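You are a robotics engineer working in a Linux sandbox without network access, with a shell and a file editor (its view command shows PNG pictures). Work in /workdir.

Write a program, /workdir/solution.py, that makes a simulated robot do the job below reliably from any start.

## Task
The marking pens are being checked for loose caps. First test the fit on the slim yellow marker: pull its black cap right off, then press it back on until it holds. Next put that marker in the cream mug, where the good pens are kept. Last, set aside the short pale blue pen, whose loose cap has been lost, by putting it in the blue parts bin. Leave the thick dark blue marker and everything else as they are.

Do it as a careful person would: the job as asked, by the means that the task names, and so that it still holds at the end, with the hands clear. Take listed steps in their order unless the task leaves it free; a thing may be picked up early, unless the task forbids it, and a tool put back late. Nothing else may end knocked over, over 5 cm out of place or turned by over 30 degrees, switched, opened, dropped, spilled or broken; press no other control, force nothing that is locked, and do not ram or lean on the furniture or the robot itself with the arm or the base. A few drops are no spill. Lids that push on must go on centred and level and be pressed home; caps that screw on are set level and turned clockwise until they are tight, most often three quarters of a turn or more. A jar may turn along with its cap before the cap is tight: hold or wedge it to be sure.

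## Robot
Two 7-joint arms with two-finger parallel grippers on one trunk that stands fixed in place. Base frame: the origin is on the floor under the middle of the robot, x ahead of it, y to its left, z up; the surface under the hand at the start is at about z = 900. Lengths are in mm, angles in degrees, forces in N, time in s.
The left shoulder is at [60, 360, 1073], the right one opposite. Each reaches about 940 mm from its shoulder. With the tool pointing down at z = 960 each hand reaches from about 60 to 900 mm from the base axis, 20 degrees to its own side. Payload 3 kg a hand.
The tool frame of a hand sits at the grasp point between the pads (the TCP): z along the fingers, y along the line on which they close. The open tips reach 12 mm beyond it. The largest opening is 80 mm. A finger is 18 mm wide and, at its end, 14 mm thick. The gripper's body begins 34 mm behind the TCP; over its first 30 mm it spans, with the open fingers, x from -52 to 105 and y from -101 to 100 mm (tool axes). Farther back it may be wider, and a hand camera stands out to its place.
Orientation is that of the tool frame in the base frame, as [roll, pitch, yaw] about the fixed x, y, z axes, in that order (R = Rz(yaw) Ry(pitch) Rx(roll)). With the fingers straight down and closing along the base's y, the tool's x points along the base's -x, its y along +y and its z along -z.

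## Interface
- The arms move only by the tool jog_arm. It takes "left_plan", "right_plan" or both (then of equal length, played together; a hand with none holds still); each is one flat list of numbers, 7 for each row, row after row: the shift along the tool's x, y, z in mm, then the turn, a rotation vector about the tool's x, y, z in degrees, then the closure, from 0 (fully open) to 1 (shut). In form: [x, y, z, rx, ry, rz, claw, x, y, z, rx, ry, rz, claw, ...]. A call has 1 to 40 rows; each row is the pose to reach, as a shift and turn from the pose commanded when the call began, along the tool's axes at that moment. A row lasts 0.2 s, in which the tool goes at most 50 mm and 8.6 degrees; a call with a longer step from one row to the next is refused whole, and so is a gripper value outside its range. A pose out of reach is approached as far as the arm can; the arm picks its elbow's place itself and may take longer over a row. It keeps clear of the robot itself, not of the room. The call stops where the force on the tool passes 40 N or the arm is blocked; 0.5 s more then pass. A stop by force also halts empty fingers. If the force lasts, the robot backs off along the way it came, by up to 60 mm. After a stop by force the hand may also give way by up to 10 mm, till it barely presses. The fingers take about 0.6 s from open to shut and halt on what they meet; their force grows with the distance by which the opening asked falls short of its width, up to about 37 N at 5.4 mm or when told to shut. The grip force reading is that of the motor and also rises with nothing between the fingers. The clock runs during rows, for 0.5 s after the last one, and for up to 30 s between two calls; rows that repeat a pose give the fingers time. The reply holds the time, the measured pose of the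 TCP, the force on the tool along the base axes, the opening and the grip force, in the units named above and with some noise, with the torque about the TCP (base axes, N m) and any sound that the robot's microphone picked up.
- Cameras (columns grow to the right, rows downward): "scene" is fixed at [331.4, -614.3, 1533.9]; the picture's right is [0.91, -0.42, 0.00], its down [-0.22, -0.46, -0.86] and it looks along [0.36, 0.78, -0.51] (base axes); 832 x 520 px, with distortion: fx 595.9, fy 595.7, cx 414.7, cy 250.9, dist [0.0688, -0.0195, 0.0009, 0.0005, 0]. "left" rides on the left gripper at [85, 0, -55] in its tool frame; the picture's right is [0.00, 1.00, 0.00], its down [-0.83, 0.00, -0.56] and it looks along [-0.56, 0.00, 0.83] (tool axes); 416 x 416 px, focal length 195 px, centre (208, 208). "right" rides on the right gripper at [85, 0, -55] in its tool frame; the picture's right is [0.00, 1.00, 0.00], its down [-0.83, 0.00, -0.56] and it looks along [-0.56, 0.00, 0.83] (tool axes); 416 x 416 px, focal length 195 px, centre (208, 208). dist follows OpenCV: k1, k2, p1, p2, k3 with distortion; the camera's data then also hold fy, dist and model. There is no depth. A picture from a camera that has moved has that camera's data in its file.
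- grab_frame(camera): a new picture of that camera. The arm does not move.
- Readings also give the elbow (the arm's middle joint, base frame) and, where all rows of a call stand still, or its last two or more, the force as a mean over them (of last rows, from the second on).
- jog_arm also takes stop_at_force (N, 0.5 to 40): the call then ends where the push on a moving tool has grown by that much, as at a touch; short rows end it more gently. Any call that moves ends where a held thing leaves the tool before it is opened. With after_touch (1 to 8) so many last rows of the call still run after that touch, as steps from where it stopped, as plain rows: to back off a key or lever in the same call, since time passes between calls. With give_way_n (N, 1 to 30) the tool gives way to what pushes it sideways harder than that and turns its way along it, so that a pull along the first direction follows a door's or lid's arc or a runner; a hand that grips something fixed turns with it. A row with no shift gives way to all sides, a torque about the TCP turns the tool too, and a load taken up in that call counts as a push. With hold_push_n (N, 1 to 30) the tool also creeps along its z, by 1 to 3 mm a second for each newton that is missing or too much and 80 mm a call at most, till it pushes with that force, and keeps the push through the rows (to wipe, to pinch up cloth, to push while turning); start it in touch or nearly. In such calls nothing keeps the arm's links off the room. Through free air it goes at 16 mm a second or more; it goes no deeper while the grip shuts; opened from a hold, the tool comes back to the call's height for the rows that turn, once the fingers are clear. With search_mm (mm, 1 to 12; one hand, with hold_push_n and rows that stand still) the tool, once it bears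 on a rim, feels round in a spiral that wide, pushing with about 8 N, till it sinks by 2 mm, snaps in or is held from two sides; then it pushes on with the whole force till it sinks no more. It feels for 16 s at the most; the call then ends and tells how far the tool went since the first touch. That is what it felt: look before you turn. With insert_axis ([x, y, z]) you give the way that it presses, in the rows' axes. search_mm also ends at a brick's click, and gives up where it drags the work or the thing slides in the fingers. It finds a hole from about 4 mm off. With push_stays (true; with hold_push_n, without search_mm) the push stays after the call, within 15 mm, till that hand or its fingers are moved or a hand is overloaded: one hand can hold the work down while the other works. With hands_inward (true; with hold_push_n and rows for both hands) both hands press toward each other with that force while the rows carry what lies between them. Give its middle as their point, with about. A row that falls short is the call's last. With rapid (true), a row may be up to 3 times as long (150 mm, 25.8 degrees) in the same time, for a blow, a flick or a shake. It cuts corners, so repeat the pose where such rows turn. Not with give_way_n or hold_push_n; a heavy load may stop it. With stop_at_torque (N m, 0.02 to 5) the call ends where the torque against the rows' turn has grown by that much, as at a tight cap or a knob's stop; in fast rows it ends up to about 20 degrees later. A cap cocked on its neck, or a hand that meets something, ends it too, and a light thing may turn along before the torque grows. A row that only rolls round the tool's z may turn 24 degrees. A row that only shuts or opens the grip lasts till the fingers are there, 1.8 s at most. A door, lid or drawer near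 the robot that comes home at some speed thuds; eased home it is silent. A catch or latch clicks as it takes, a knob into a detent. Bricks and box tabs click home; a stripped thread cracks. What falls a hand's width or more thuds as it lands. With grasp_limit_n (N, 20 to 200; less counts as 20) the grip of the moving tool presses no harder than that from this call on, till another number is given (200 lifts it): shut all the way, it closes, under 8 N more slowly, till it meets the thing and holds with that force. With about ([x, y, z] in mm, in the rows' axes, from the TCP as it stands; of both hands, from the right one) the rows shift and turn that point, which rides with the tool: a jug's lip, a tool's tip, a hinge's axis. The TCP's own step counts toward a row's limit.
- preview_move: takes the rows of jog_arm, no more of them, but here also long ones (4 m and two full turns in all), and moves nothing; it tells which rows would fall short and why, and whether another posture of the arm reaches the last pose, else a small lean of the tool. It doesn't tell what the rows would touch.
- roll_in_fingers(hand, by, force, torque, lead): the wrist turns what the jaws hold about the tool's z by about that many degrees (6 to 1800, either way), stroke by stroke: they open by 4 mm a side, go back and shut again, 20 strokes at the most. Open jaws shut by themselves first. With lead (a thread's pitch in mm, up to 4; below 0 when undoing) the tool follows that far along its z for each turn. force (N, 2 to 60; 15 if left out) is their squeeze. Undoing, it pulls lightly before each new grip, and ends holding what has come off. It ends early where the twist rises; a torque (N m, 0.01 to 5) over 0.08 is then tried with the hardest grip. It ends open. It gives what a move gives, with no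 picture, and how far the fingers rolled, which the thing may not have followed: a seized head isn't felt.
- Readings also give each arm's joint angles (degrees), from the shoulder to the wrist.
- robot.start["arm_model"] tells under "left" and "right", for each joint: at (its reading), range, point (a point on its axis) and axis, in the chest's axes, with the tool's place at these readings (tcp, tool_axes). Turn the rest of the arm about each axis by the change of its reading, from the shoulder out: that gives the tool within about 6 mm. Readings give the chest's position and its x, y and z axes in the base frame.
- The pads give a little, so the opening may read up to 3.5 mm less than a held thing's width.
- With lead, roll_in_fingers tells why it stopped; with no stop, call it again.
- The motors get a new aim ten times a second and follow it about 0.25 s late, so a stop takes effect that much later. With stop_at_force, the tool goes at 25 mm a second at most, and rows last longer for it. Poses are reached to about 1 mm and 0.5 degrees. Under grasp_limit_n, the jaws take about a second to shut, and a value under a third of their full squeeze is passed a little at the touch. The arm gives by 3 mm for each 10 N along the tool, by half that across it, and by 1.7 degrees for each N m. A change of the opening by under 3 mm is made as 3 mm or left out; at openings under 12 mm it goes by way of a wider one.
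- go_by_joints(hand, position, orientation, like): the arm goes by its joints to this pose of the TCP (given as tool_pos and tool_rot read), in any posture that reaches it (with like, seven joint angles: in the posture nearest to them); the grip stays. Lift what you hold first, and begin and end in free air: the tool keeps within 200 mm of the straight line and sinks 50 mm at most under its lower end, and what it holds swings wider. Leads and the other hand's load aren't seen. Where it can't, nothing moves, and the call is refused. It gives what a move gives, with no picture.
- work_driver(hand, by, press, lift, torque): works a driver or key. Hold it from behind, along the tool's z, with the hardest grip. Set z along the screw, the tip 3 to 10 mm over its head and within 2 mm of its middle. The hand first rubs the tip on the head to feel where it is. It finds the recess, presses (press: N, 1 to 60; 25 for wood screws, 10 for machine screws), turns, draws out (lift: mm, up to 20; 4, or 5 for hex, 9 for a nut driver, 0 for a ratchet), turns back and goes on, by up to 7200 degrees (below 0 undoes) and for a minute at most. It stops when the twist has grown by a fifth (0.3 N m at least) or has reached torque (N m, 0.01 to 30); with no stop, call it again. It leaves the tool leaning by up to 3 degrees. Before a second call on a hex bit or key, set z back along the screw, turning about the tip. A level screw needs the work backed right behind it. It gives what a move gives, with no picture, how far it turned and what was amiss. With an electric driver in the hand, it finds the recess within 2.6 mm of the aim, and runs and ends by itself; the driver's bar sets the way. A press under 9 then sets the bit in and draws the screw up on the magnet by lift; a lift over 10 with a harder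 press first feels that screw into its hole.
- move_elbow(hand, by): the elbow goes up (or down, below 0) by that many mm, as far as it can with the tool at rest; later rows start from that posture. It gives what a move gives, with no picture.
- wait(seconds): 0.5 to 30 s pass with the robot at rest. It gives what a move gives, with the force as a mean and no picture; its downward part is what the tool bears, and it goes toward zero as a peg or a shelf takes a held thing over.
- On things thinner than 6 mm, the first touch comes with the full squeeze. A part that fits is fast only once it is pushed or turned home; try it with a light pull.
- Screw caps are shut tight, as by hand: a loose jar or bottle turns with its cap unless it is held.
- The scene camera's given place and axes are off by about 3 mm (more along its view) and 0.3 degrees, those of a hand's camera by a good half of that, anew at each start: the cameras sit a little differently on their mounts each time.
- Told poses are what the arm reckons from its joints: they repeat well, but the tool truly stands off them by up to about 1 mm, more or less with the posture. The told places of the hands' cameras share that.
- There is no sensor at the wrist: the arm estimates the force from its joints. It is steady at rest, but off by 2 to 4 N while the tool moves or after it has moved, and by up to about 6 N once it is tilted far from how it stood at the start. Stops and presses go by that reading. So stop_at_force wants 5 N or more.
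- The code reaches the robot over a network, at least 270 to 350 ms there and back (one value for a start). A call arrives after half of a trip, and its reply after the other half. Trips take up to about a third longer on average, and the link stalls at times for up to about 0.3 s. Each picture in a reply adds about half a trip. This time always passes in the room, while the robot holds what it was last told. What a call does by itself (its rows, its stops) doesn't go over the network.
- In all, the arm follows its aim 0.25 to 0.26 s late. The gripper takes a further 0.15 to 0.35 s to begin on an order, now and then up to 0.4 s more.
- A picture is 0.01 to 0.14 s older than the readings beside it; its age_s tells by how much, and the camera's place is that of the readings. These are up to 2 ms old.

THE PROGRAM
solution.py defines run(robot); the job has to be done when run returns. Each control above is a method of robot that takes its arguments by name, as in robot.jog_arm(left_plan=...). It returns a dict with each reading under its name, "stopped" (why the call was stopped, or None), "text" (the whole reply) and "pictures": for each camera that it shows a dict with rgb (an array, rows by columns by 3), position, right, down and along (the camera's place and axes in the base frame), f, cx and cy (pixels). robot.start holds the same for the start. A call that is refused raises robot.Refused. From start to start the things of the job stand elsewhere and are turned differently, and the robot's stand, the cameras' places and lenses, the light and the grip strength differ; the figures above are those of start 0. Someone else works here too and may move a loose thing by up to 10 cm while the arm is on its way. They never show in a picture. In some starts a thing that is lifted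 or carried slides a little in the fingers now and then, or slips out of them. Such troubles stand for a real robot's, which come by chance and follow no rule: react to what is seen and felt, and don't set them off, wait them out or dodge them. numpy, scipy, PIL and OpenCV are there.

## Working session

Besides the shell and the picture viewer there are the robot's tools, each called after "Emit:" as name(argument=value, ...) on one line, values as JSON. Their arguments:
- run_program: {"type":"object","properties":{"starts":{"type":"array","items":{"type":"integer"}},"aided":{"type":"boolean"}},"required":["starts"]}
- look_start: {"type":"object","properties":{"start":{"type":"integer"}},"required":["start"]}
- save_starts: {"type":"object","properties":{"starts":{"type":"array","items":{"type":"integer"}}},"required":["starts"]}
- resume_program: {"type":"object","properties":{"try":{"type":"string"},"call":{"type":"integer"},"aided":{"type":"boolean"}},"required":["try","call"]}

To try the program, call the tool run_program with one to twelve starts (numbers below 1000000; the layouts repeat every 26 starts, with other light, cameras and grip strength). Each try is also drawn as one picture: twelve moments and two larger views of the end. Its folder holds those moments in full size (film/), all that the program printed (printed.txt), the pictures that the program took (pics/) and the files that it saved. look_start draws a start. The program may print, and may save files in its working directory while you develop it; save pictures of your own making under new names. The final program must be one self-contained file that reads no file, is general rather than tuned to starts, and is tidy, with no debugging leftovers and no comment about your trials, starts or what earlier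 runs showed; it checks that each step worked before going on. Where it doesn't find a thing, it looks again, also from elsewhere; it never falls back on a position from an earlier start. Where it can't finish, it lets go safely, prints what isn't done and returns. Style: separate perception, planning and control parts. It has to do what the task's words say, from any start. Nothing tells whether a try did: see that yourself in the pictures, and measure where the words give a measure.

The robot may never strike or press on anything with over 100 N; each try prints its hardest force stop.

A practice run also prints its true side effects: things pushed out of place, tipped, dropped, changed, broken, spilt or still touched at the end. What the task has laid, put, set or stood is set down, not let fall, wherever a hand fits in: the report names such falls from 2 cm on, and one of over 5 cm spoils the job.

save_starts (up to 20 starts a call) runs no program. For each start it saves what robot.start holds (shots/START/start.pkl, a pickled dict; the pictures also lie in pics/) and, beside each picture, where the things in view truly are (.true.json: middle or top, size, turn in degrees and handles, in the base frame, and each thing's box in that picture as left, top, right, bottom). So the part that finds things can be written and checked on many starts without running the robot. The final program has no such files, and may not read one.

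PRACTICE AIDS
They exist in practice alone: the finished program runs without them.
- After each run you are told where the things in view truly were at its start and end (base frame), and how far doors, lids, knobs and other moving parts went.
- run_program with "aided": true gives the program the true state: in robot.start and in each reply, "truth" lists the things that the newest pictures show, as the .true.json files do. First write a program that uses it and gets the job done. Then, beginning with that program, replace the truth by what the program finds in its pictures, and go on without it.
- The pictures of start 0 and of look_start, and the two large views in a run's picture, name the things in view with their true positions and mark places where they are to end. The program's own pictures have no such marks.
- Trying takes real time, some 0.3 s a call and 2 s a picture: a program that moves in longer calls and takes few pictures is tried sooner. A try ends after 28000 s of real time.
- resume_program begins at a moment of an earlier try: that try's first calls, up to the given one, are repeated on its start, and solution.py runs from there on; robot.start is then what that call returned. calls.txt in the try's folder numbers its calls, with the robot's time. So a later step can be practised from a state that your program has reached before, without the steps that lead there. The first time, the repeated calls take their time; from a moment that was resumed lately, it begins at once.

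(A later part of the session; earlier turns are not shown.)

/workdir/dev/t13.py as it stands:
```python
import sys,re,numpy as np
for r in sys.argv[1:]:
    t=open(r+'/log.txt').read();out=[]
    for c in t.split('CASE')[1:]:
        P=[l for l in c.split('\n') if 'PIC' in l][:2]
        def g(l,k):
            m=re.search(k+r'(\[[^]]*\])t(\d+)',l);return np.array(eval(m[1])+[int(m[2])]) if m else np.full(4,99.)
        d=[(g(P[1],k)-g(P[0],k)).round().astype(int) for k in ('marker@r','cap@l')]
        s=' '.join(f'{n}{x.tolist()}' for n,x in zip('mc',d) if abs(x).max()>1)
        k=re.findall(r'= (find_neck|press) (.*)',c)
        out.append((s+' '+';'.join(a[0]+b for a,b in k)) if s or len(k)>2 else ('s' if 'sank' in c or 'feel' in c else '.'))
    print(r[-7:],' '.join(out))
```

Emit:
run_program(starts=[0,8,39,43,47,60], aided=true)

```text
start 0: the program ran to its end; ended at 94 s after 47 calls; force stops 0; side effects: marker lemon is still touched; marker lemon/cap is still touched; picture: runs/019_start0/film.png
truly, at the start (base frame, mm): bullet marker middle [660.0, 18.0, 908.0], turned -90.0 degrees; mug middle [715.0, 121.0, 947.0], turned 93.0 degrees; flux pen middle [582.0, -129.0, 910.0], turned -67.0 degrees; parts bin middle [900.0, 70.0, 962.0], turned -90.0 degrees; paint marker middle [567.0, 249.0, 912.0], turned -91.0 degrees; paint marker cap middle [605.0, 273.0, 912.0], turned -136.0 degrees
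truly, at the end (base frame, mm): bullet marker middle [601.0, 24.0, 1052.0], turned 63.0 degrees; mug middle [720.0, 220.0, 947.0], turned 92.0 degrees; flux pen middle [582.0, -129.0, 910.0], turned -67.0 degrees; parts bin middle [900.0, 70.0, 962.0], turned -90.0 degrees; bullet marker cap middle [599.0, 66.0, 1075.0], turned 32.0 degrees; paint marker middle [567.0, 249.0, 912.0], turned -91.0 degrees; paint marker cap middle [605.0, 273.0, 912.0], turned -136.0 degrees; kitchen scale tare button middle [714.0, -235.0, 919.0], slid to -0.0 (shut 0.0, open 2.0); kitchen scale middle [800.0, -180.0, 909.0], turned -90.0 degrees; sanding block middle [830.0, 270.0, 915.0], turned -85.0 degrees; aluminium block middle [660.0, -340.0, 915.0], turned -90.0 degrees
truly, parts that move: kitchen scale tare button slides from 0 (shut) to 2 (open) mm: -0 at the start, -0 to -0 on the way, -0 at the end; spray bottle trigger turns from 0 (shut) to 20 (open) degrees: -0 at the start, -0 to -0 on the way, -0 at the end
time 93.5 pics 7

start 8: the program ran to its end; ended at 287 s after 153 calls; force stops 0; side effects: marker lemon is still touched; picture: runs/019_start8/film.png
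truly, at the start (base frame, mm): bullet marker middle [660.0, -32.0, 908.0], turned -90.0 degrees; mug middle [585.0, 372.0, 947.0], turned 153.0 degrees; flux pen middle [582.0, -179.0, 910.0], turned -67.0 degrees; parts bin middle [892.0, 54.0, 962.0], turned 91.0 degrees; paint marker middle [567.0, 199.0, 912.0], turned -91.0 degrees; paint marker cap middle [605.0, 223.0, 912.0], turned -136.0 degrees; kitchen scale tare button middle [714.0, -285.0, 919.0], slid to -0.0 (shut 0.0, open 2.0); bullet marker cap middle [692.0, -17.0, 908.0], turned -134.0 degrees
truly, at the end (base frame, mm): bullet marker middle [598.0, -26.0, 1053.0], turned 88.0 degrees; mug middle [585.0, 372.0, 947.0], turned 153.0 degrees; flux pen middle [582.0, -179.0, 910.0], turned -67.0 degrees; parts bin middle [892.0, 54.0, 962.0], turned 91.0 degrees; bullet marker cap middle [611.0, 117.0, 908.0], turned -10.0 degrees; paint marker middle [567.0, 199.0, 912.0], turned -91.0 degrees; paint marker cap middle [605.0, 223.0, 912.0], turned -136.0 degrees; kitchen scale tare button middle [714.0, -285.0, 919.0], slid to -0.0 (shut 0.0, open 2.0); kitchen scale middle [800.0, -230.0, 909.0], turned -90.0 degrees; sanding block middle [830.0, 220.0, 915.0], turned -85.0 degrees; sponge middle [800.0, 380.0, 916.0]
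truly, parts that move: kitchen scale tare button slides from 0 (shut) to 2 (open) mm: -0 at the start, -0 to -0 on the way, -0 at the end; spray bottle trigger turns from 0 (shut) to 20 (open) degrees: -0 at the start, -0 to -0 on the way, -0 at the end; desk fan vanes turns from 0 (shut) to 180 (open) degrees: 0 at the start, 0 to 0 on the way, 0 at the end; desk fan speed dial turns from 0 (shut) to 120 (open) degrees: 0 at the start, 0 to 0 on the way, 0 at the end
time 286.1 pics 18

start 39: the program ran to its end; ended at 435 s after 229 calls; force stops 0; side effects: marker lemon is still touched; marker lemon/cap is still touched; picture: runs/019_start39/film.png
truly, at the start (base frame, mm): bullet marker middle [660.0, 18.0, 908.0], turned -90.0 degrees; mug middle [716.0, 273.0, 947.0], turned -168.0 degrees; flux pen middle [582.0, -129.0, 910.0], turned -67.0 degrees; parts bin middle [932.0, 61.0, 962.0], turned -169.0 degrees; paint marker middle [567.0, 249.0, 912.0], turned -91.0 degrees; paint marker cap middle [605.0, 273.0, 912.0], turned -136.0 degrees; aluminium block middle [660.0, -340.0, 915.0], turned -90.0 degrees; kitchen scale tare button middle [714.0, -235.0, 919.0], slid to -0.0 (shut 0.0, open 2.0)
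truly, at the end (base frame, mm): bullet marker middle [598.0, 20.0, 1052.0], turned 89.0 degrees; mug middle [716.0, 273.0, 947.0], turned -168.0 degrees; flux pen middle [582.0, -129.0, 910.0], turned -67.0 degrees; parts bin middle [932.0, 61.0, 962.0], turned -169.0 degrees; bullet marker cap middle [598.0, 47.0, 1075.0], turned 89.0 degrees; paint marker middle [567.0, 249.0, 912.0], turned -91.0 degrees; paint marker cap middle [605.0, 273.0, 912.0], turned -136.0 degrees; kitchen scale tare button middle [714.0, -235.0, 919.0], slid to -0.0 (shut 0.0, open 2.0); kitchen scale middle [800.0, -180.0, 909.0], turned -90.0 degrees; sanding block middle [830.0, 270.0, 915.0], turned -85.0 degrees; aluminium block middle [660.0, -340.0, 915.0], turned -90.0 degrees
truly, parts that move: kitchen scale tare button slides from 0 (shut) to 2 (open) mm: -0 at the start, -0 to -0 on the way, -0 at the end; spray bottle trigger turns from 0 (shut) to 20 (open) degrees: -0 at the start, -0 to -0 on the way, -0 at the end; desk fan vanes turns from 0 (shut) to 180 (open) degrees: 0 at the start, 0 to 0 on the way, 0 at the end; desk fan speed dial turns from 0 (shut) to 120 (open) degrees: 0 at the start, 0 to 0 on the way, 0 at the end
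time 435.0 pics 23

start 43: the program ran to its end; ended at 506 s after 266 calls; force stops 0; side effects: marker lemon is still touched; marker lemon/cap is still touched; picture: runs/019_start43/film.png
truly, at the start (base frame, mm): bullet marker middle [610.0, -32.0, 908.0], turned -90.0 degrees; mug middle [482.0, 322.0, 947.0], turned -159.0 degrees; flux pen middle [532.0, -179.0, 910.0], turned -67.0 degrees; parts bin middle [818.0, 19.0, 962.0], turned -120.0 degrees; kitchen scale tare button middle [664.0, -285.0, 919.0], slid to -0.0 (shut 0.0, open 2.0); paint marker cap middle [555.0, 223.0, 912.0], turned -136.0 degrees; paint marker middle [517.0, 199.0, 912.0], turned -91.0 degrees; bullet marker cap middle [642.0, -17.0, 908.0], turned -134.0 degrees; aluminium block middle [610.0, -390.0, 915.0], turned -90.0 degrees; kitchen scale middle [750.0, -230.0, 909.0], turned -90.0 degrees; spray bottle trigger middle [883.0, 410.0, 1125.0], turned to -0.0 degrees (shut 0.0, open 20.0)
truly, at the end (base frame, mm): bullet marker middle [546.0, -29.0, 1053.0], turned 155.0 degrees; mug middle [482.0, 322.0, 947.0], turned -159.0 degrees; flux pen middle [532.0, -179.0, 910.0], turned -67.0 degrees; parts bin middle [818.0, 19.0, 962.0], turned -120.0 degrees; bullet marker cap middle [546.0, -3.0, 1077.0], turned 157.0 degrees; paint marker middle [517.0, 199.0, 912.0], turned -91.0 degrees; paint marker cap middle [555.0, 223.0, 912.0], turned -136.0 degrees; kitchen scale middle [750.0, -230.0, 909.0], turned -90.0 degrees; sanding block middle [780.0, 220.0, 915.0], turned -85.0 degrees
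truly, parts that move: kitchen scale tare button slides from 0 (shut) to 2 (open) mm: -0 at the start, -0 to -0 on the way, -0 at the end; spray bottle trigger turns from 0 (shut) to 20 (open) degrees: -0 at the start, -0 to -0 on the way, -0 at the end; desk fan vanes turns from 0 (shut) to 180 (open) degrees: 0 at the start, 0 to 0 on the way, 0 at the end
time 506.0 pics 29

start 47: the program ran to its end; ended at 440 s after 233 calls; force stops 0; side effects: marker lemon is still touched; marker lemon/cap is still touched; picture: runs/019_start47/film.png
truly, at the start (base frame, mm): bullet marker middle [710.0, 68.0, 908.0], turned -90.0 degrees; mug middle [694.0, 440.0, 947.0], turned -116.0 degrees; flux pen middle [632.0, -79.0, 910.0], turned -67.0 degrees; parts bin middle [902.0, 100.0, 962.0], turned 2.0 degrees; paint marker middle [617.0, 299.0, 912.0], turned -91.0 degrees; paint marker cap middle [655.0, 323.0, 912.0], turned -136.0 degrees
truly, at the end (base frame, mm): bullet marker middle [650.0, 69.0, 1054.0], turned 90.0 degrees; mug middle [694.0, 440.0, 947.0], turned -116.0 degrees; flux pen middle [632.0, -79.0, 910.0], turned -67.0 degrees; parts bin middle [902.0, 100.0, 962.0], turned 2.0 degrees; bullet marker cap middle [650.0, 93.0, 1080.0], turned 90.0 degrees; paint marker middle [617.0, 299.0, 912.0], turned -91.0 degrees; paint marker cap middle [655.0, 323.0, 912.0], turned -136.0 degrees; kitchen scale tare button middle [764.0, -185.0, 919.0], slid to -0.0 (shut 0.0, open 2.0); kitchen scale middle [850.0, -130.0, 909.0], turned -90.0 degrees; sanding block middle [880.0, 320.0, 915.0], turned -85.0 degrees; aluminium block middle [710.0, -290.0, 915.0], turned -90.0 degrees
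truly, parts that move: spray bottle trigger turns from 0 (shut) to 20 (open) degrees: -0 at the start, -0 to -0 on the way, -0 at the end; desk fan vanes turns from 0 (shut) to 180 (open) degrees: 0 at the start, 0 to 0 on the way, 0 at the end; desk fan speed dial turns from 0 (shut) to 120 (open) degrees: 0 at the start, 0 to 0 on the way, 0 at the end; kitchen scale tare button slides from 0 (shut) to 2 (open) mm: -0 at the start, -0 to -0 on the way, -0 at the end
time 439.5 pics 23

start 60: the program ran to its end; ended at 56 s after 27 calls; force stops 0; side effects: marker lemon/cap is still touched; picture: runs/019_start60/film.png
truly, at the start (base frame, mm): bullet marker middle [660.0, -32.0, 908.0], turned -90.0 degrees; mug middle [585.0, 372.0, 947.0], turned 153.0 degrees; flux pen middle [582.0, -179.0, 910.0], turned -67.0 degrees; parts bin middle [892.0, 54.0, 962.0], turned 91.0 degrees; paint marker cap middle [605.0, 223.0, 912.0], turned -136.0 degrees; paint marker middle [567.0, 199.0, 912.0], turned -91.0 degrees
truly, at the end (base frame, mm): bullet marker middle [618.0, -143.0, 908.0], turned -137.0 degrees; mug middle [585.0, 372.0, 947.0], turned 153.0 degrees; flux pen middle [582.0, -179.0, 910.0], turned -55.0 degrees; parts bin middle [892.0, 54.0, 962.0], turned 91.0 degrees; bullet marker cap middle [602.0, 24.0, 1108.0], turned 90.0 degrees; paint marker middle [567.0, 199.0, 912.0], turned -91.0 degrees; paint marker cap middle [605.0, 223.0, 912.0], turned -136.0 degrees; kitchen scale tare button middle [714.0, -285.0, 919.0], slid to -0.0 (shut 0.0, open 2.0); kitchen scale middle [800.0, -230.0, 909.0], turned -90.0 degrees; sanding block middle [830.0, 220.0, 915.0], turned -85.0 degrees; aluminium block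 middle [660.0, -390.0, 915.0], turned -90.0 degrees
truly, parts that move: spray bottle trigger turns from 0 (shut) to 20 (open) degrees: -0 at the start, -0 to -0 on the way, -0 at the end; desk fan vanes turns from 0 (shut) to 180 (open) degrees: 0 at the start, 0 to 0 on the way, 0 at the end; desk fan speed dial turns from 0 (shut) to 120 (open) degrees: 0 at the start, 0 to 0 on the way, 0 at the end; kitchen scale tare button slides from 0 (shut) to 2 (open) mm: -0 at the start, -0 to -0 on the way, -0 at the end
time 55.0 pics 6
```

```bash
cd /workdir; python3 dev/t13.py runs/019*
```

```text
_start0 . c[8, 0, 14, 20] pthe yellow marker has slipped out of the left hand
start39 . . . c[0, 0, 11, 0] fFalse gap 11.4 x 2.1;pTrue gap 10.3 x 1.6 . c[0, 0, 11, 0] fFalse gap 10.5 x 2.0;pTrue gap 9.7 x 1.5 . . . .
start43 . . . m[-3, 0, 0, 0] fTrue gap 2.1 x 1.2;pTrue gap 2.2 x 1.2 . . . . . .
start47 . . . . . . . . . c[2, 0, 12, 0] fTrue gap 11.6 x -1.2;pTrue gap 10.4 x -3.8
start60 .
_start8 . . . . . . .
```

```bash
cd /workdir && ls && cat mk.sh && wc -l src/* && cat src/0_head* && cat src/1_perc*
```

```text
dev
mk.sh
pics
runs
shots
solution.py
src
start0
#!/bin/bash
cd /workdir; cat src/*.py "$@" > solution.py; python3 -c "import ast;ast.parse(open('solution.py').read())"
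  124 src/0_head.py
  428 src/1_perc.py
  306 src/2_plan.py
  547 src/3_control.py
 1405 total
"""Test the yellow marker's cap, stand the marker in the mug, put the pale pen in the bin.

The right hand takes each pen off the bench and the left hand takes it over by one end, so
that it can be lowered end first onto the floor of the mug or the bin.

Parts: known shapes, geometry, perception, planning, control, and the job itself.
Lengths are in mm, angles in degrees and forces in N.
"""
from collections import namedtuple
from functools import partial
from itertools import product

import cv2
import numpy as np
from scipy.ndimage import maximum_filter
from scipy.spatial.transform import Rotation

# ======================================================================================
# Known shapes
# ======================================================================================

BENCH_Z = 900.0
WORK_AREA = ((380.0, 1060.0), (-520.0, 620.0))
SHARED_MIDDLE, SHARED_RADIUS = np.array([620.0, 0.0, BENCH_Z]), 330.0  # where both hands work
SHOULDER = {"left": np.array([60.0, 360.0, 1073.0]), "right": np.array([60.0, -360.0, 1073.0])}
PAD_CORNER = (11.1, 8.0, -6.1)  # where a pad meets its finger; y counts from the pad's face
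FINGERTIP = 12.0

# A pen is a coloured barrel with a head, the cap or the bare nib, in front of it. Along its
# axis from the barrel's middle, it is picked up at `grip`, and the other hand takes the end
# that lies at `end`.
PenKind = namedtuple("PenKind", "name colour radius barrel head grip end")
MARKER = PenKind("yellow marker", "yellow", 8.5, 63.0, 33.0, -6.0, 64.5)
FLUX_PEN = PenKind("pale blue pen", "pale", 10.5, 56.0, 21.0, 17.0, -28.0)
MARKER_LENGTH, FLUX_LENGTH = MARKER.barrel + MARKER.head, FLUX_PEN.barrel + FLUX_PEN.head

MUG_RADIUS, MUG_RIM_Z, MUG_FLOOR_Z = 39.0, 995.0, 907.5
BIN_HALF_LENGTH, BIN_HALF_WIDTH = 117.5, 75.0
BIN_RIM_Z, BIN_LIP_Z, BIN_FLOOR_Z = 1025.0, 975.0, 903.5

# centre: middle of the barrel; axis: from the tail to the cap or nib.
Pen = namedtuple("Pen", "centre axis")
# centre: on the bench; yaw: toward the mug's handle, or from the bin's low front to its back.
Vessel = namedtuple("Vessel", "centre yaw")

# ======================================================================================
# Geometry
# ======================================================================================

UP = np.array([0.0, 0.0, 1.0])


class Pose(namedtuple("Pose", "position rotation")):
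    """A tool frame in the base frame."""

    def to_base(self, points):
        return self.position + np.asarray(points, float) @ self.rotation.T

    def to_tool(self, points):
        return (np.asarray(points, float) - self.position) @ self.rotation

    def shifted(self, offset):
        return Pose(self.to_base(offset), self.rotation)

    def advanced(self, distance):
        return self.shifted([0.0, 0.0, distance])

    def at_height(self, z):
        return Pose(np.array([self.position[0], self.position[1], z]), self.rotation)


Hand = namedtuple("Hand", "pose opening")


def unit(vector):
    return np.asarray(vector, float) / np.linalg.norm(vector)


def wrap(angle):
    return (angle + 180.0) % 360.0 - 180.0


def heading(angle):
    return np.array([np.cos(np.radians(angle)), np.sin(np.radians(angle)), 0.0])


def bearing(vector):
    return float(np.degrees(np.arctan2(vector[1], vector[0])))


def turn(axis, angle):
    return Rotation.from_euler(axis, angle, degrees=True).as_matrix()


def ramp(value, low, high):
    return np.clip((value - low) / (high - low), 0.0, 1.0)


def circle(radius, z, count=24):
    angles = np.linspace(0.0, 2 * np.pi, count, endpoint=False)
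    return np.c_[radius * np.cos(angles), radius * np.sin(angles), np.full(count, z)]


def corners(low, high):
    return np.array(list(product(*zip(low, high))), float)


def climb(score, start, steps, rounds):
    """Maximise score by a pattern search whose steps are halved `rounds` times."""
    best, steps = np.array(start, float), np.array(steps, float)
    top = score(best)
    for _ in range(rounds):
        for _ in range(12):
            before = top
            for shift in np.vstack([np.diag(steps), -np.diag(steps)]):
                value = score(best + shift)
                if value > top:
                    best, top = best + shift, value
            if top == before:
                break
        steps = steps / 2
    return best, top


# ======================================================================================
# Perception
# ======================================================================================

class View:
    """One picture, undistorted and white-balanced, with a mask of what the hand leaves free."""

    def __init__(self, picture, hand=None, gains=None, mount_error=(0.0, 0.0, 0.0)):
        self.axes = np.array([picture["right"], picture["down"], picture["along"]], float)
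        self.position = np.array(picture["position"], float) + np.asarray(mount_error) @ self.axes
        self.hand = hand
        self.focal = np.array([picture["f"], picture.get("fy", picture["f"])], float)
        self.middle = np.array([picture["cx"], picture["cy"]], float) - 0.5
        rgb = np.ascontiguousarray(picture["rgb"][:, :, :3])
        if "dist" in picture:
            matrix = np.array([[self.focal[0], 0, self.middle[0]],
                               [0, self.focal[1], self.middle[1]], [0, 0, 1]])
            rgb = cv2.undistort(rgb, matrix, np.array(picture["dist"], float))
        rgb = cv2.GaussianBlur(rgb.astype(np.float32), (0, 0), 0.7)
        self.free = (rgb.max(axis=2) > 0).astype(np.float32)
        if hand is not None:
            self._hide_hand()
        bench = self._bench_colour(rgb)
        self.gains = bench.mean() / bench * [0.98, 1.0, 1.02] if gains is None else gains
        self.rgb = (rgb * self.gains).astype(np.float32)
        self.value = self.rgb.max(axis=2)
        self.bench_level = float(bench.mean())
        self._maps = {}

    def _hide_hand(self):
        gap = self.hand.opening / 2 - 1.5
        parts = [corners((-30, -150, -50), (22, 150, -32))]
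        for side in (1, -1):
            tip = corners((-11, gap, -14), (11, gap + 18, 15)) * [1, side, 1]
            root = corners((-13, gap + 9, -36), (13, gap + 34, -19)) * [1, side, 1]
            parts.append(np.vstack([tip, root]))
        for part in parts:
            pixels = np.round(self.project(self.hand.pose.to_base(part))).astype(np.int32)
            cv2.fillConvexPoly(self.free, cv2.convexHull(pixels), 0.0)
        self.free[max(pixels[:, 1].max(), 0):] = 0.0

    def _bench_colour(self, rgb):
        rows, columns = np.nonzero(self.free[::4, ::4])
        colours = rgb[::4, ::4][rows, columns]
        on_bench = in_work_area(self.on_level(np.c_[columns, rows] * 4.0, BENCH_Z))
        on_bench &= np.ptp(colours, axis=1) < 0.45 * colours.max(axis=1)
        colours = colours[on_bench] if on_bench.sum() > 200 else colours
        level = colours.mean(axis=1)
        low, high = np.percentile(level, [15, 65])
        return np.maximum(np.median(colours[(level >= low) & (level <= high)], axis=0), 1.0)

    def project(self, points):
        seen = (np.asarray(points) - self.position) @ self.axes.T
        pixels = seen[..., :2] / np.maximum(seen[..., 2:], 1e-3) * self.focal + self.middle
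        return np.clip(pixels, -3000.0, 3000.0)

    def on_level(self, pixels, z):
        rays = np.c_[(pixels - self.middle) / self.focal, np.ones(len(pixels))] @ self.axes
        return self.position + rays * ((z - self.position[2]) / np.minimum(rays[:, 2:], -1e-3))

    @staticmethod
    def sample(image, pixels):
        grid = np.ascontiguousarray(pixels, np.float32).reshape(-1, 1, 2)
        values = np.concatenate([cv2.remap(image, grid[i:i + 30000], None, cv2.INTER_LINEAR)
                                 for i in range(0, len(grid), 30000)])
        return values.reshape(pixels.shape[:-1] + image.shape[2:])

    def at(self, image, points):
        return self.sample(image, self.project(points))

    def likeness(self, colour):
        """How well each pixel fits the named colour, from 0 to 1."""
        if colour not in self._maps:
            self._maps[colour] = self._rate(colour).astype(np.float32)
        return self._maps[colour]

    def _rate(self, colour):
        red, green, blue = np.moveaxis(self.rgb / (self.value[..., None] + 4.0), 2, 0)
        level = self.value / self.bench_level
        if colour == "yellow":
            strength = (np.minimum(red, green) - blue) * self.value
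            return ramp(strength, 12, 75) * ramp(green - red, -0.2, -0.1) * ramp(green - red, 0.3, 0.2) \
                * ramp(np.minimum(red, green) - blue, 0.15, 0.3)
        if colour == "pale":
            return ramp(level, 1.3, 2.3) * ramp(red - blue, 0.25, 0.12)
        if colour == "green":
            return ramp(green - red, 0.12, 0.22) * ramp(green - blue, 0.08, 0.16) * ramp(level, 0.5, 0.8)
        if colour == "blue":
            return ramp(blue - red, 0.28, 0.5) * ramp(green - red, 0.02, 0.1)
        return ramp(red - blue, 0.05, 0.15) * ramp(red - blue, 0.56, 0.44) \
            * ramp(red - green, 0.17, 0.11) * ramp(level, 0.8, 1.3)

    def outline_contrast(self, colour, points, reach=1.5):
        """Colour just inside the points' convex outline less that just outside, and the share seen."""
        hull = cv2.convexHull(self.project(points).astype(np.float32))[:, 0]
        ring = np.vstack([hull, hull[:1]])
        run = np.r_[0.0, np.cumsum(np.linalg.norm(np.diff(ring, axis=0), axis=1))]
        if len(hull) < 3 or run[-1] < 8:
            return 0.0, 0.0
        stations = (np.arange(120) + 0.5) * run[-1] / 120
        side = np.minimum(np.searchsorted(run, stations) - 1, len(hull) - 1)
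        along = np.diff(ring, axis=0)[side] / np.maximum(np.diff(run)[side, None], 1e-6)
        edge = ring[side] + along * (stations - run[side])[:, None]
        outward = along[:, ::-1] * [1, -1]
        pixels = edge + np.array([-1, -0.4, 0.4, 1])[:, None, None] * reach * outward
        seen = self.sample(self.free, pixels).min(axis=0)
        contrast = np.array([0.5, 0.5, -0.5, -0.5]) @ self.sample(self.likeness(colour), pixels)
        return float((contrast * seen).mean()), float(seen.mean())


def find_mount_error(view):
    """How far a hand camera is off its told place, along its own axes, from its own two pads."""
    x, y, z = PAD_CORNER
    reach = np.linspace(2.0, 15.0, 10)[:, None]
    edges = [([x, y, z] + reach * [0, 0, 1], np.array([0.0, 0.8, 0.0])),
             ([x, y, z] + reach * [-1, 0, 0], np.array([0.0, 0.6, -0.6]))]
    pad, finger = (np.vstack([(line + sign * across + [0, view.hand.opening / 2, 0]) * [1, side, 1]
                              for line, across in edges for side in (1, -1)]) for sign in (-1, 1))
    pad, finger = view.hand.pose.to_base(pad), view.hand.pose.to_base(finger)
    shade = np.log(view.value + 25.0)

    def score(error):
        shift = np.asarray(error) @ view.axes
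        return float((view.at(shade, finger - shift) - view.at(shade, pad - shift)).mean())
    start = max(product(np.arange(-6.0, 6.1, 1.5), repeat=3), key=score)
    error, contrast = climb(score, start, [0.75] * 3, 4)
    return error if contrast > 0.2 else np.zeros(3)


def in_work_area(points):
    (x0, x1), (y0, y1) = WORK_AREA
    return (points[..., 0] > x0) & (points[..., 0] < x1) & (points[..., 1] > y0) & (points[..., 1] < y1)


def fit_outline(views, colour, shape, start, steps, reaches=(6.0, 3.0, 1.5)):
    """Move shape(parameters) until its outline lies on the colour's edge in all views.

    Returns the parameters and the mean contrast along the visible outline."""
    best, steps = np.array(start, float), np.array(steps, float)
    for reach in reaches:
        def score(parameters):
            points = shape(parameters)
            return sum(view.outline_contrast(colour, points, reach)[0] for view in views)
        best, _ = climb(score, best, steps * reach, 3)
    contrast, seen = np.sum([view.outline_contrast(colour, shape(best), 3.0) for view in views], axis=0)
    return best, contrast / max(seen, 0.7)


# ---- pens ----

def barrel_points(kind, pen, tapered=True):
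    half, radius = kind.barrel / 2, kind.radius
    tail = radius - (3.0 if tapered else 1.0)
    rings = np.vstack([circle(tail, -half), circle(radius, 6 - half), circle(radius, half)])
    side = unit(np.cross(pen.axis, [0.3, 0.2, 1.0]))
    return pen.centre + rings @ np.array([side, np.cross(pen.axis, side), pen.axis])


def lying_pen(kind, parameters):
    return Pen(np.array([parameters[0], parameters[1], BENCH_Z + kind.radius]), heading(parameters[2]))


def standing_pen(kind, parameters):
    return Pen(np.array([parameters[0], parameters[1], BENCH_Z + kind.barrel / 2]), UP)


def is_standing(pen):
    return pen.axis[2] > 0.5


def fit_lying_pen(view, kind, pen, tapered=True, reaches=(3.0, 1.5)):
    pixel = np.linalg.norm(pen.centre - view.position) / view.focal[0]
    best, quality = fit_outline([view], kind.colour,
                                lambda p: barrel_points(kind, lying_pen(kind, p), tapered),
                                [pen.centre[0], pen.centre[1], bearing(pen.axis)],
                                [0.6 * pixel, 0.6 * pixel, 1.2 * pixel], reaches)
    return lying_pen(kind, best), quality


def fit_standing_pen(view, kind, foot):
    pixel = np.linalg.norm(foot - view.position) / view.focal[0]
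    best, quality = fit_outline([view], kind.colour,
                                lambda p: barrel_points(kind, standing_pen(kind, p)),
                                foot[:2], [0.6 * pixel] * 2, (3.0, 1.5))
    return standing_pen(kind, best), quality


def crosswise(view, pen):
    return unit(np.cross(pen.axis, pen.centre - view.position)) if is_standing(pen) \
        else np.cross(UP, pen.axis)


def head_evidence(view, kind, pen):
    """How much the strip ahead of the barrel, where the cap or nib is, differs from the bench."""
    across = crosswise(view, pen)
    stations = pen.centre + np.outer(kind.barrel / 2 + np.linspace(4, kind.head - 2, 14), pen.axis)
    strip = stations[:, None] + np.outer(np.linspace(-0.45, 0.45, 5) * kind.radius, across)
    beside = stations[:, None] + np.outer([-22, -18, -15, 15, 18, 22], across)
    bench = np.median(view.at(view.value, beside)) + 5.0
    difference = np.log((view.at(view.value, strip) + 5.0) / bench)
    return float((np.minimum(np.abs(difference), 0.7) * view.at(view.free, strip)).mean())


def colour_match(view, kind, pen):
    """From 0 to 1; low for look-alikes such as a sponge's side, a display, a label or a lilac cap."""
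    grid = np.array(list(product(np.linspace(-1, 1, 15), np.linspace(-1, 1, 7))))
    axes = np.array([pen.axis, crosswise(view, pen)])
    around = pen.centre + (grid * [0.5 * kind.barrel + 14, kind.radius + 10]) @ axes
    if kind.colour == "yellow":
        return float(ramp(view.at(view.likeness("green"), around).mean(), 0.1, 0.03))
    body = pen.centre + (grid * [0.45 * kind.barrel, 0.7 * kind.radius]) @ axes
    red, green, blue = view.at(view.rgb, body).mean(axis=0)
    bluish = (2 * blue - red - green) / (blue + 1.0)
    tip = pen.centre + np.outer(kind.barrel / 2 + np.linspace(0.55, 1.1, 8) * kind.head, pen.axis)
    tip_colours = view.at(view.rgb, tip)
    brass = ramp((tip_colours[:, 0] - tip_colours[:, 2]).max() / view.bench_level, 0.15, 0.4)
    match = brass * ramp(bluish, -0.14, -0.08)
    if not is_standing(pen):
        match = max(match, ramp(bluish, -0.05, 0.05))
    blue_around = view.at(view.likeness("blue"), around).mean()
    return float(match * ramp(bluish, 0.45, 0.3) * ramp(blue_around, 0.14, 0.06))


def read_as_lying(view, kind, guess):
    pen, _ = fit_lying_pen(view, kind, guess, tapered=False)
    reverse = Pen(pen.centre, -pen.axis)
    if head_evidence(view, kind, reverse) > head_evidence(view, kind, pen):
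        pen = reverse
    return fit_lying_pen(view, kind, pen, reaches=(1.5,))


def read_as_standing(view, kind, outline):
    nearest = outline[np.linalg.norm(outline - view.position, axis=1).argmin()]
    foot = nearest + kind.radius * heading(bearing(nearest - view.position))
    return fit_standing_pen(view, kind, foot)


def find_pens(view, kind):
    """Pens of this kind that lie or stand on the bench, as (quality, pen), the best first."""
    mask = ((view.likeness(kind.colour) > 0.5) & (view.free > 0.5)).astype(np.uint8)
    mask = cv2.morphologyEx(mask, cv2.MORPH_CLOSE, np.ones((5, 5), np.uint8))
    found = []
    for contour in cv2.findContours(mask, cv2.RETR_EXTERNAL, cv2.CHAIN_APPROX_NONE)[0]:
        outline = view.on_level(contour[:, 0].astype(float), BENCH_Z + kind.radius)
        middle, size, angle = cv2.minAreaRect(outline[:, :2].astype(np.float32))
        length, width = max(size) / kind.barrel, min(size) / kind.radius
        if len(contour) < 14 or not (in_work_area(np.array(middle)) and 0.4 < length < 2.6
                                     and 0.8 < width < 3.8):
            continue
        fits = [read_as_standing(view, kind, outline)]
        if 0.7 < length < 1.6:
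            guess = lying_pen(kind, [*middle, angle if size[0] > size[1] else angle + 90])
            fits.append(read_as_lying(view, kind, guess))
        pen, quality = max(fits, key=lambda fit: fit[1])
        quality *= colour_match(view, kind, pen)
        if quality > (0.5 if is_standing(pen) else 0.35):
            found.append((quality, pen))
    return sorted(found, key=lambda item: -item[0])


def still_lies_there(view, kind, pen):
    """Whether a view from just above the pen shows it where it was measured."""
    seen, quality = fit_lying_pen(view, kind, pen)
    shift = seen.centre - pen.centre
    return quality > 0.3 and abs(shift @ np.cross(UP, pen.axis)) < 6.0 and abs(shift @ pen.axis) < 14.0


def locate_pen(views, kind):
    """Places of the pen, the best supported first; outlying ones have to show in two views."""
    sightings = [item for view in views for item in find_pens(view, kind)]

    def support(item):
        return [quality for quality, other in sightings
                if np.linalg.norm(other.centre - item[1].centre) < 15]
    places = []
    for item in sorted(sightings, key=lambda item: item[0] + sum(support(item)), reverse=True):
        pen = item[1]
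        plausible = len(support(item)) > 1 or np.linalg.norm(pen.centre - SHARED_MIDDLE) < SHARED_RADIUS
        if plausible and all(np.linalg.norm(pen.centre - other.centre) > 25 for other in places):
            places.append(pen)
    return places


# ---- mug and bin ----

MUG_SHAPE = np.vstack([circle(MUG_RADIUS, MUG_RIM_Z, 36), circle(MUG_RADIUS - 1.5, BENCH_Z + 8, 36),
                       circle(MUG_RADIUS - 5, BENCH_Z, 36)])
MUG_HANDLE = np.array([[52, 0, 979], [62, 0, 976], [69, 0, 967], [72, 0, 955], [69, 0, 943],
                       [62, 0, 934], [52, 0, 929]], float)
BIN_SHAPE = np.vstack([corners((-half_length + cut, -half_width + 4 - cut, z), (half_length - cut, half_width - 4 + cut, z))
                       for half_length, half_width, z in ((BIN_HALF_LENGTH, BIN_HALF_WIDTH, BIN_RIM_Z),
                                                          (BIN_HALF_LENGTH - 4, BIN_HALF_WIDTH - 4, BENCH_Z))
                       for cut in (0, 4)])


def placed(points, vessel):
    return points @ turn("z", vessel.yaw).T + [vessel.centre[0], vessel.centre[1], 0.0]


def vessel_at(x, y, yaw=0.0):
    return Vessel(np.array([x, y, BENCH_Z]), float(yaw))


def filled_places(views, colour, radius, top, count):
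    """Places on the bench where an upright cylinder would have this colour in most views."""
    x, y = np.meshgrid(np.arange(*WORK_AREA[0], 10.0), np.arange(*WORK_AREA[1], 10.0), indexing="ij")
    inside = np.vstack([circle(radius, z, 7) for z in np.linspace(BENCH_Z + 12, top - 8, 3)])
    points = np.stack([x, y, 0 * x], axis=-1)[:, :, None] + inside
    votes = np.zeros(x.shape)
    for view in views:
        seen = view.at(view.free, points)
        filled = (view.at(view.likeness(colour), points) * seen + 0.35 * (1 - seen)).mean(axis=2)
        votes += np.log(filled + 0.08)
    peaks = np.argwhere(votes == maximum_filter(votes, 7))
    peaks = sorted(map(tuple, peaks), key=lambda peak: -votes[peak])[:count]
    return [(x[peak], y[peak]) for peak in peaks]


def handle_yaw(views, centre):
    def evidence(yaw):
        total = 0.0
        for view in views:
            body = cv2.convexHull(view.project(placed(MUG_SHAPE, Vessel(centre, 0))).astype(np.float32))
            pixels = view.project(placed(MUG_HANDLE, Vessel(centre, yaw)))
            clear = [cv2.pointPolygonTest(body, (float(u), float(v)), True) < -1.5 for u, v in pixels]
            match = view.sample(view.likeness("cream"), pixels) * \
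                ramp(view.sample(view.value, pixels) / view.bench_level, 1.3, 1.9)
            total += ((match - 0.5) * view.sample(view.free, pixels) * clear).sum()
        return total
    return float(max(np.arange(-180, 180, 4.0), key=evidence))


def fit_mug(views, centre, reaches=(6.0, 3.0, 1.5)):
    best, quality = fit_outline(views, "cream", lambda p: MUG_SHAPE + [p[0], p[1], 0.0],
                                centre[:2], [1.5, 1.5], reaches)
    return np.array([best[0], best[1], BENCH_Z]), quality


def find_mug(views):
    fits = [fit_mug(views, place) for place in filled_places(views, "cream", 28, MUG_RIM_Z, 6)]
    centre, quality = max(fits, key=lambda fit: fit[1])
    return Vessel(centre, handle_yaw(views, centre)) if quality > 0.3 else None


def bin_faces():
    length, width = BIN_HALF_LENGTH - 2, BIN_HALF_WIDTH - 2
    return [corners((-length, side, BENCH_Z), (length, side, BIN_RIM_Z)) for side in (-width, width)] + [
        corners((length, -width, BENCH_Z), (length, width, BIN_RIM_Z)),
        corners((-length, -width, BENCH_Z), (-length, width, BIN_LIP_Z)),
        corners((-length, -width, BENCH_Z), (length, width, BENCH_Z))]


def front_evidence(view, vessel):
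    """How well the picture agrees with this end being the low, labelled front."""
    def paint(image, points, value):
        pixels = np.round(view.project(placed(points, vessel))).astype(np.int32)
        cv2.fillConvexPoly(image, cv2.convexHull(pixels), value)
    gaps = np.zeros(view.free.shape, np.float32)
    paint(gaps, BIN_SHAPE, 1.0)
    gaps = cv2.erode(gaps, np.ones((5, 5), np.uint8))
    for face in bin_faces():
        paint(gaps, face, 0.0)
    if (view.position - vessel.centre) @ heading(vessel.yaw) < -BIN_HALF_LENGTH:
        paint(gaps, corners((-116, -45, 938), (-116, 45, 962)), 1.0)
    return float((gaps * view.free * (0.5 - view.likeness("blue"))).sum())


def fit_bin(views, start, reaches=(6.0, 3.0, 1.5)):
    best, quality = fit_outline(views, "blue", lambda p: placed(BIN_SHAPE, vessel_at(*p)),
                                start, [1.5, 1.5, 1.0], reaches)
    return vessel_at(*best), quality


def orient_bin(views, vessel):
    return max((vessel, Vessel(vessel.centre, wrap(vessel.yaw + 180))),
               key=lambda option: sum(front_evidence(view, option) for view in views))


def find_bin(views):
    fits = [fit_bin(views, (x, y, yaw), (14.0, 6.0))
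            for x, y in filled_places(views, "blue", 55, BIN_RIM_Z, 2) for yaw in (0, 45, 90, 135)]
    vessel, _ = max(fits, key=lambda fit: fit[1])
    vessel, quality = fit_bin(views, (*vessel.centre[:2], vessel.yaw))
    return orient_bin(views, vessel) if quality > 0.3 else None


def displacement(before, after):
    """How far a vessel's corners have moved at most."""
    swing = np.radians(abs(wrap(after.yaw - before.yaw))) * BIN_HALF_LENGTH
    return float(np.linalg.norm(after.centre - before.centre) + swing)


# ---- checks ----

def area_of(view, image, outline):
    """The area, in pixels, that a likeness image covers within the outline of these points."""
    inside = np.zeros(view.free.shape, np.float32)
    cv2.fillConvexPoly(inside, cv2.convexHull(np.round(view.project(outline)).astype(np.int32)), 1.0)
    return float((image * inside * view.free).sum())


def marker_in_mug(view, mug):
    """Whether the cream inside of the mug shows a yellow barrel or a black cap."""
    red, green, blue = np.moveaxis(view.rgb / (view.value[..., None] + 4.0), 2, 0)
    yellow = ramp(np.minimum(red, green) - blue, 0.4, 0.5) * ramp(green - red, -0.25, -0.15)
    dark = ramp(view.value / view.bench_level, 0.8, 0.6)
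    mouth = placed(circle(MUG_RADIUS - 7, MUG_RIM_Z), mug)
    return area_of(view, np.maximum(yellow, dark), mouth) > 120


def pen_in_bin(view, parts_bin):
    """Whether a narrow patch in the bin is much paler than the blue right round it."""
    length, width = BIN_HALF_LENGTH - 8, BIN_HALF_WIDTH - 8
    floor = corners((-length, -width, BIN_FLOOR_Z), (length, width, BIN_FLOOR_Z + 20))
    paler = cv2.morphologyEx(np.log(view.rgb[..., 0] + 10.0), cv2.MORPH_TOPHAT, np.ones((27, 27)))
    return area_of(view, ramp(paler, 0.55, 0.75), placed(floor, parts_bin)) > 150


def bare_spot(views, mug, near):
    """The emptiest patch of bench near a given place."""
    patch = np.vstack([circle(radius, BENCH_Z, int(radius)) for radius in range(5, 75, 7)])

    def clutter(spot):
        share = sum((np.abs(np.log((view.at(view.value, patch + spot) + 1) / view.bench_level)) > 0.5).mean()
                    for view in views)
        return share + ramp(np.linalg.norm((mug.centre - spot)[:2]), 210, 140) \
            + np.linalg.norm(spot - near) / 3000
    return min((near + [x, y, 0.0] for x in range(-80, 41, 20) for y in range(-120, 41, 20)), key=clutter)
```

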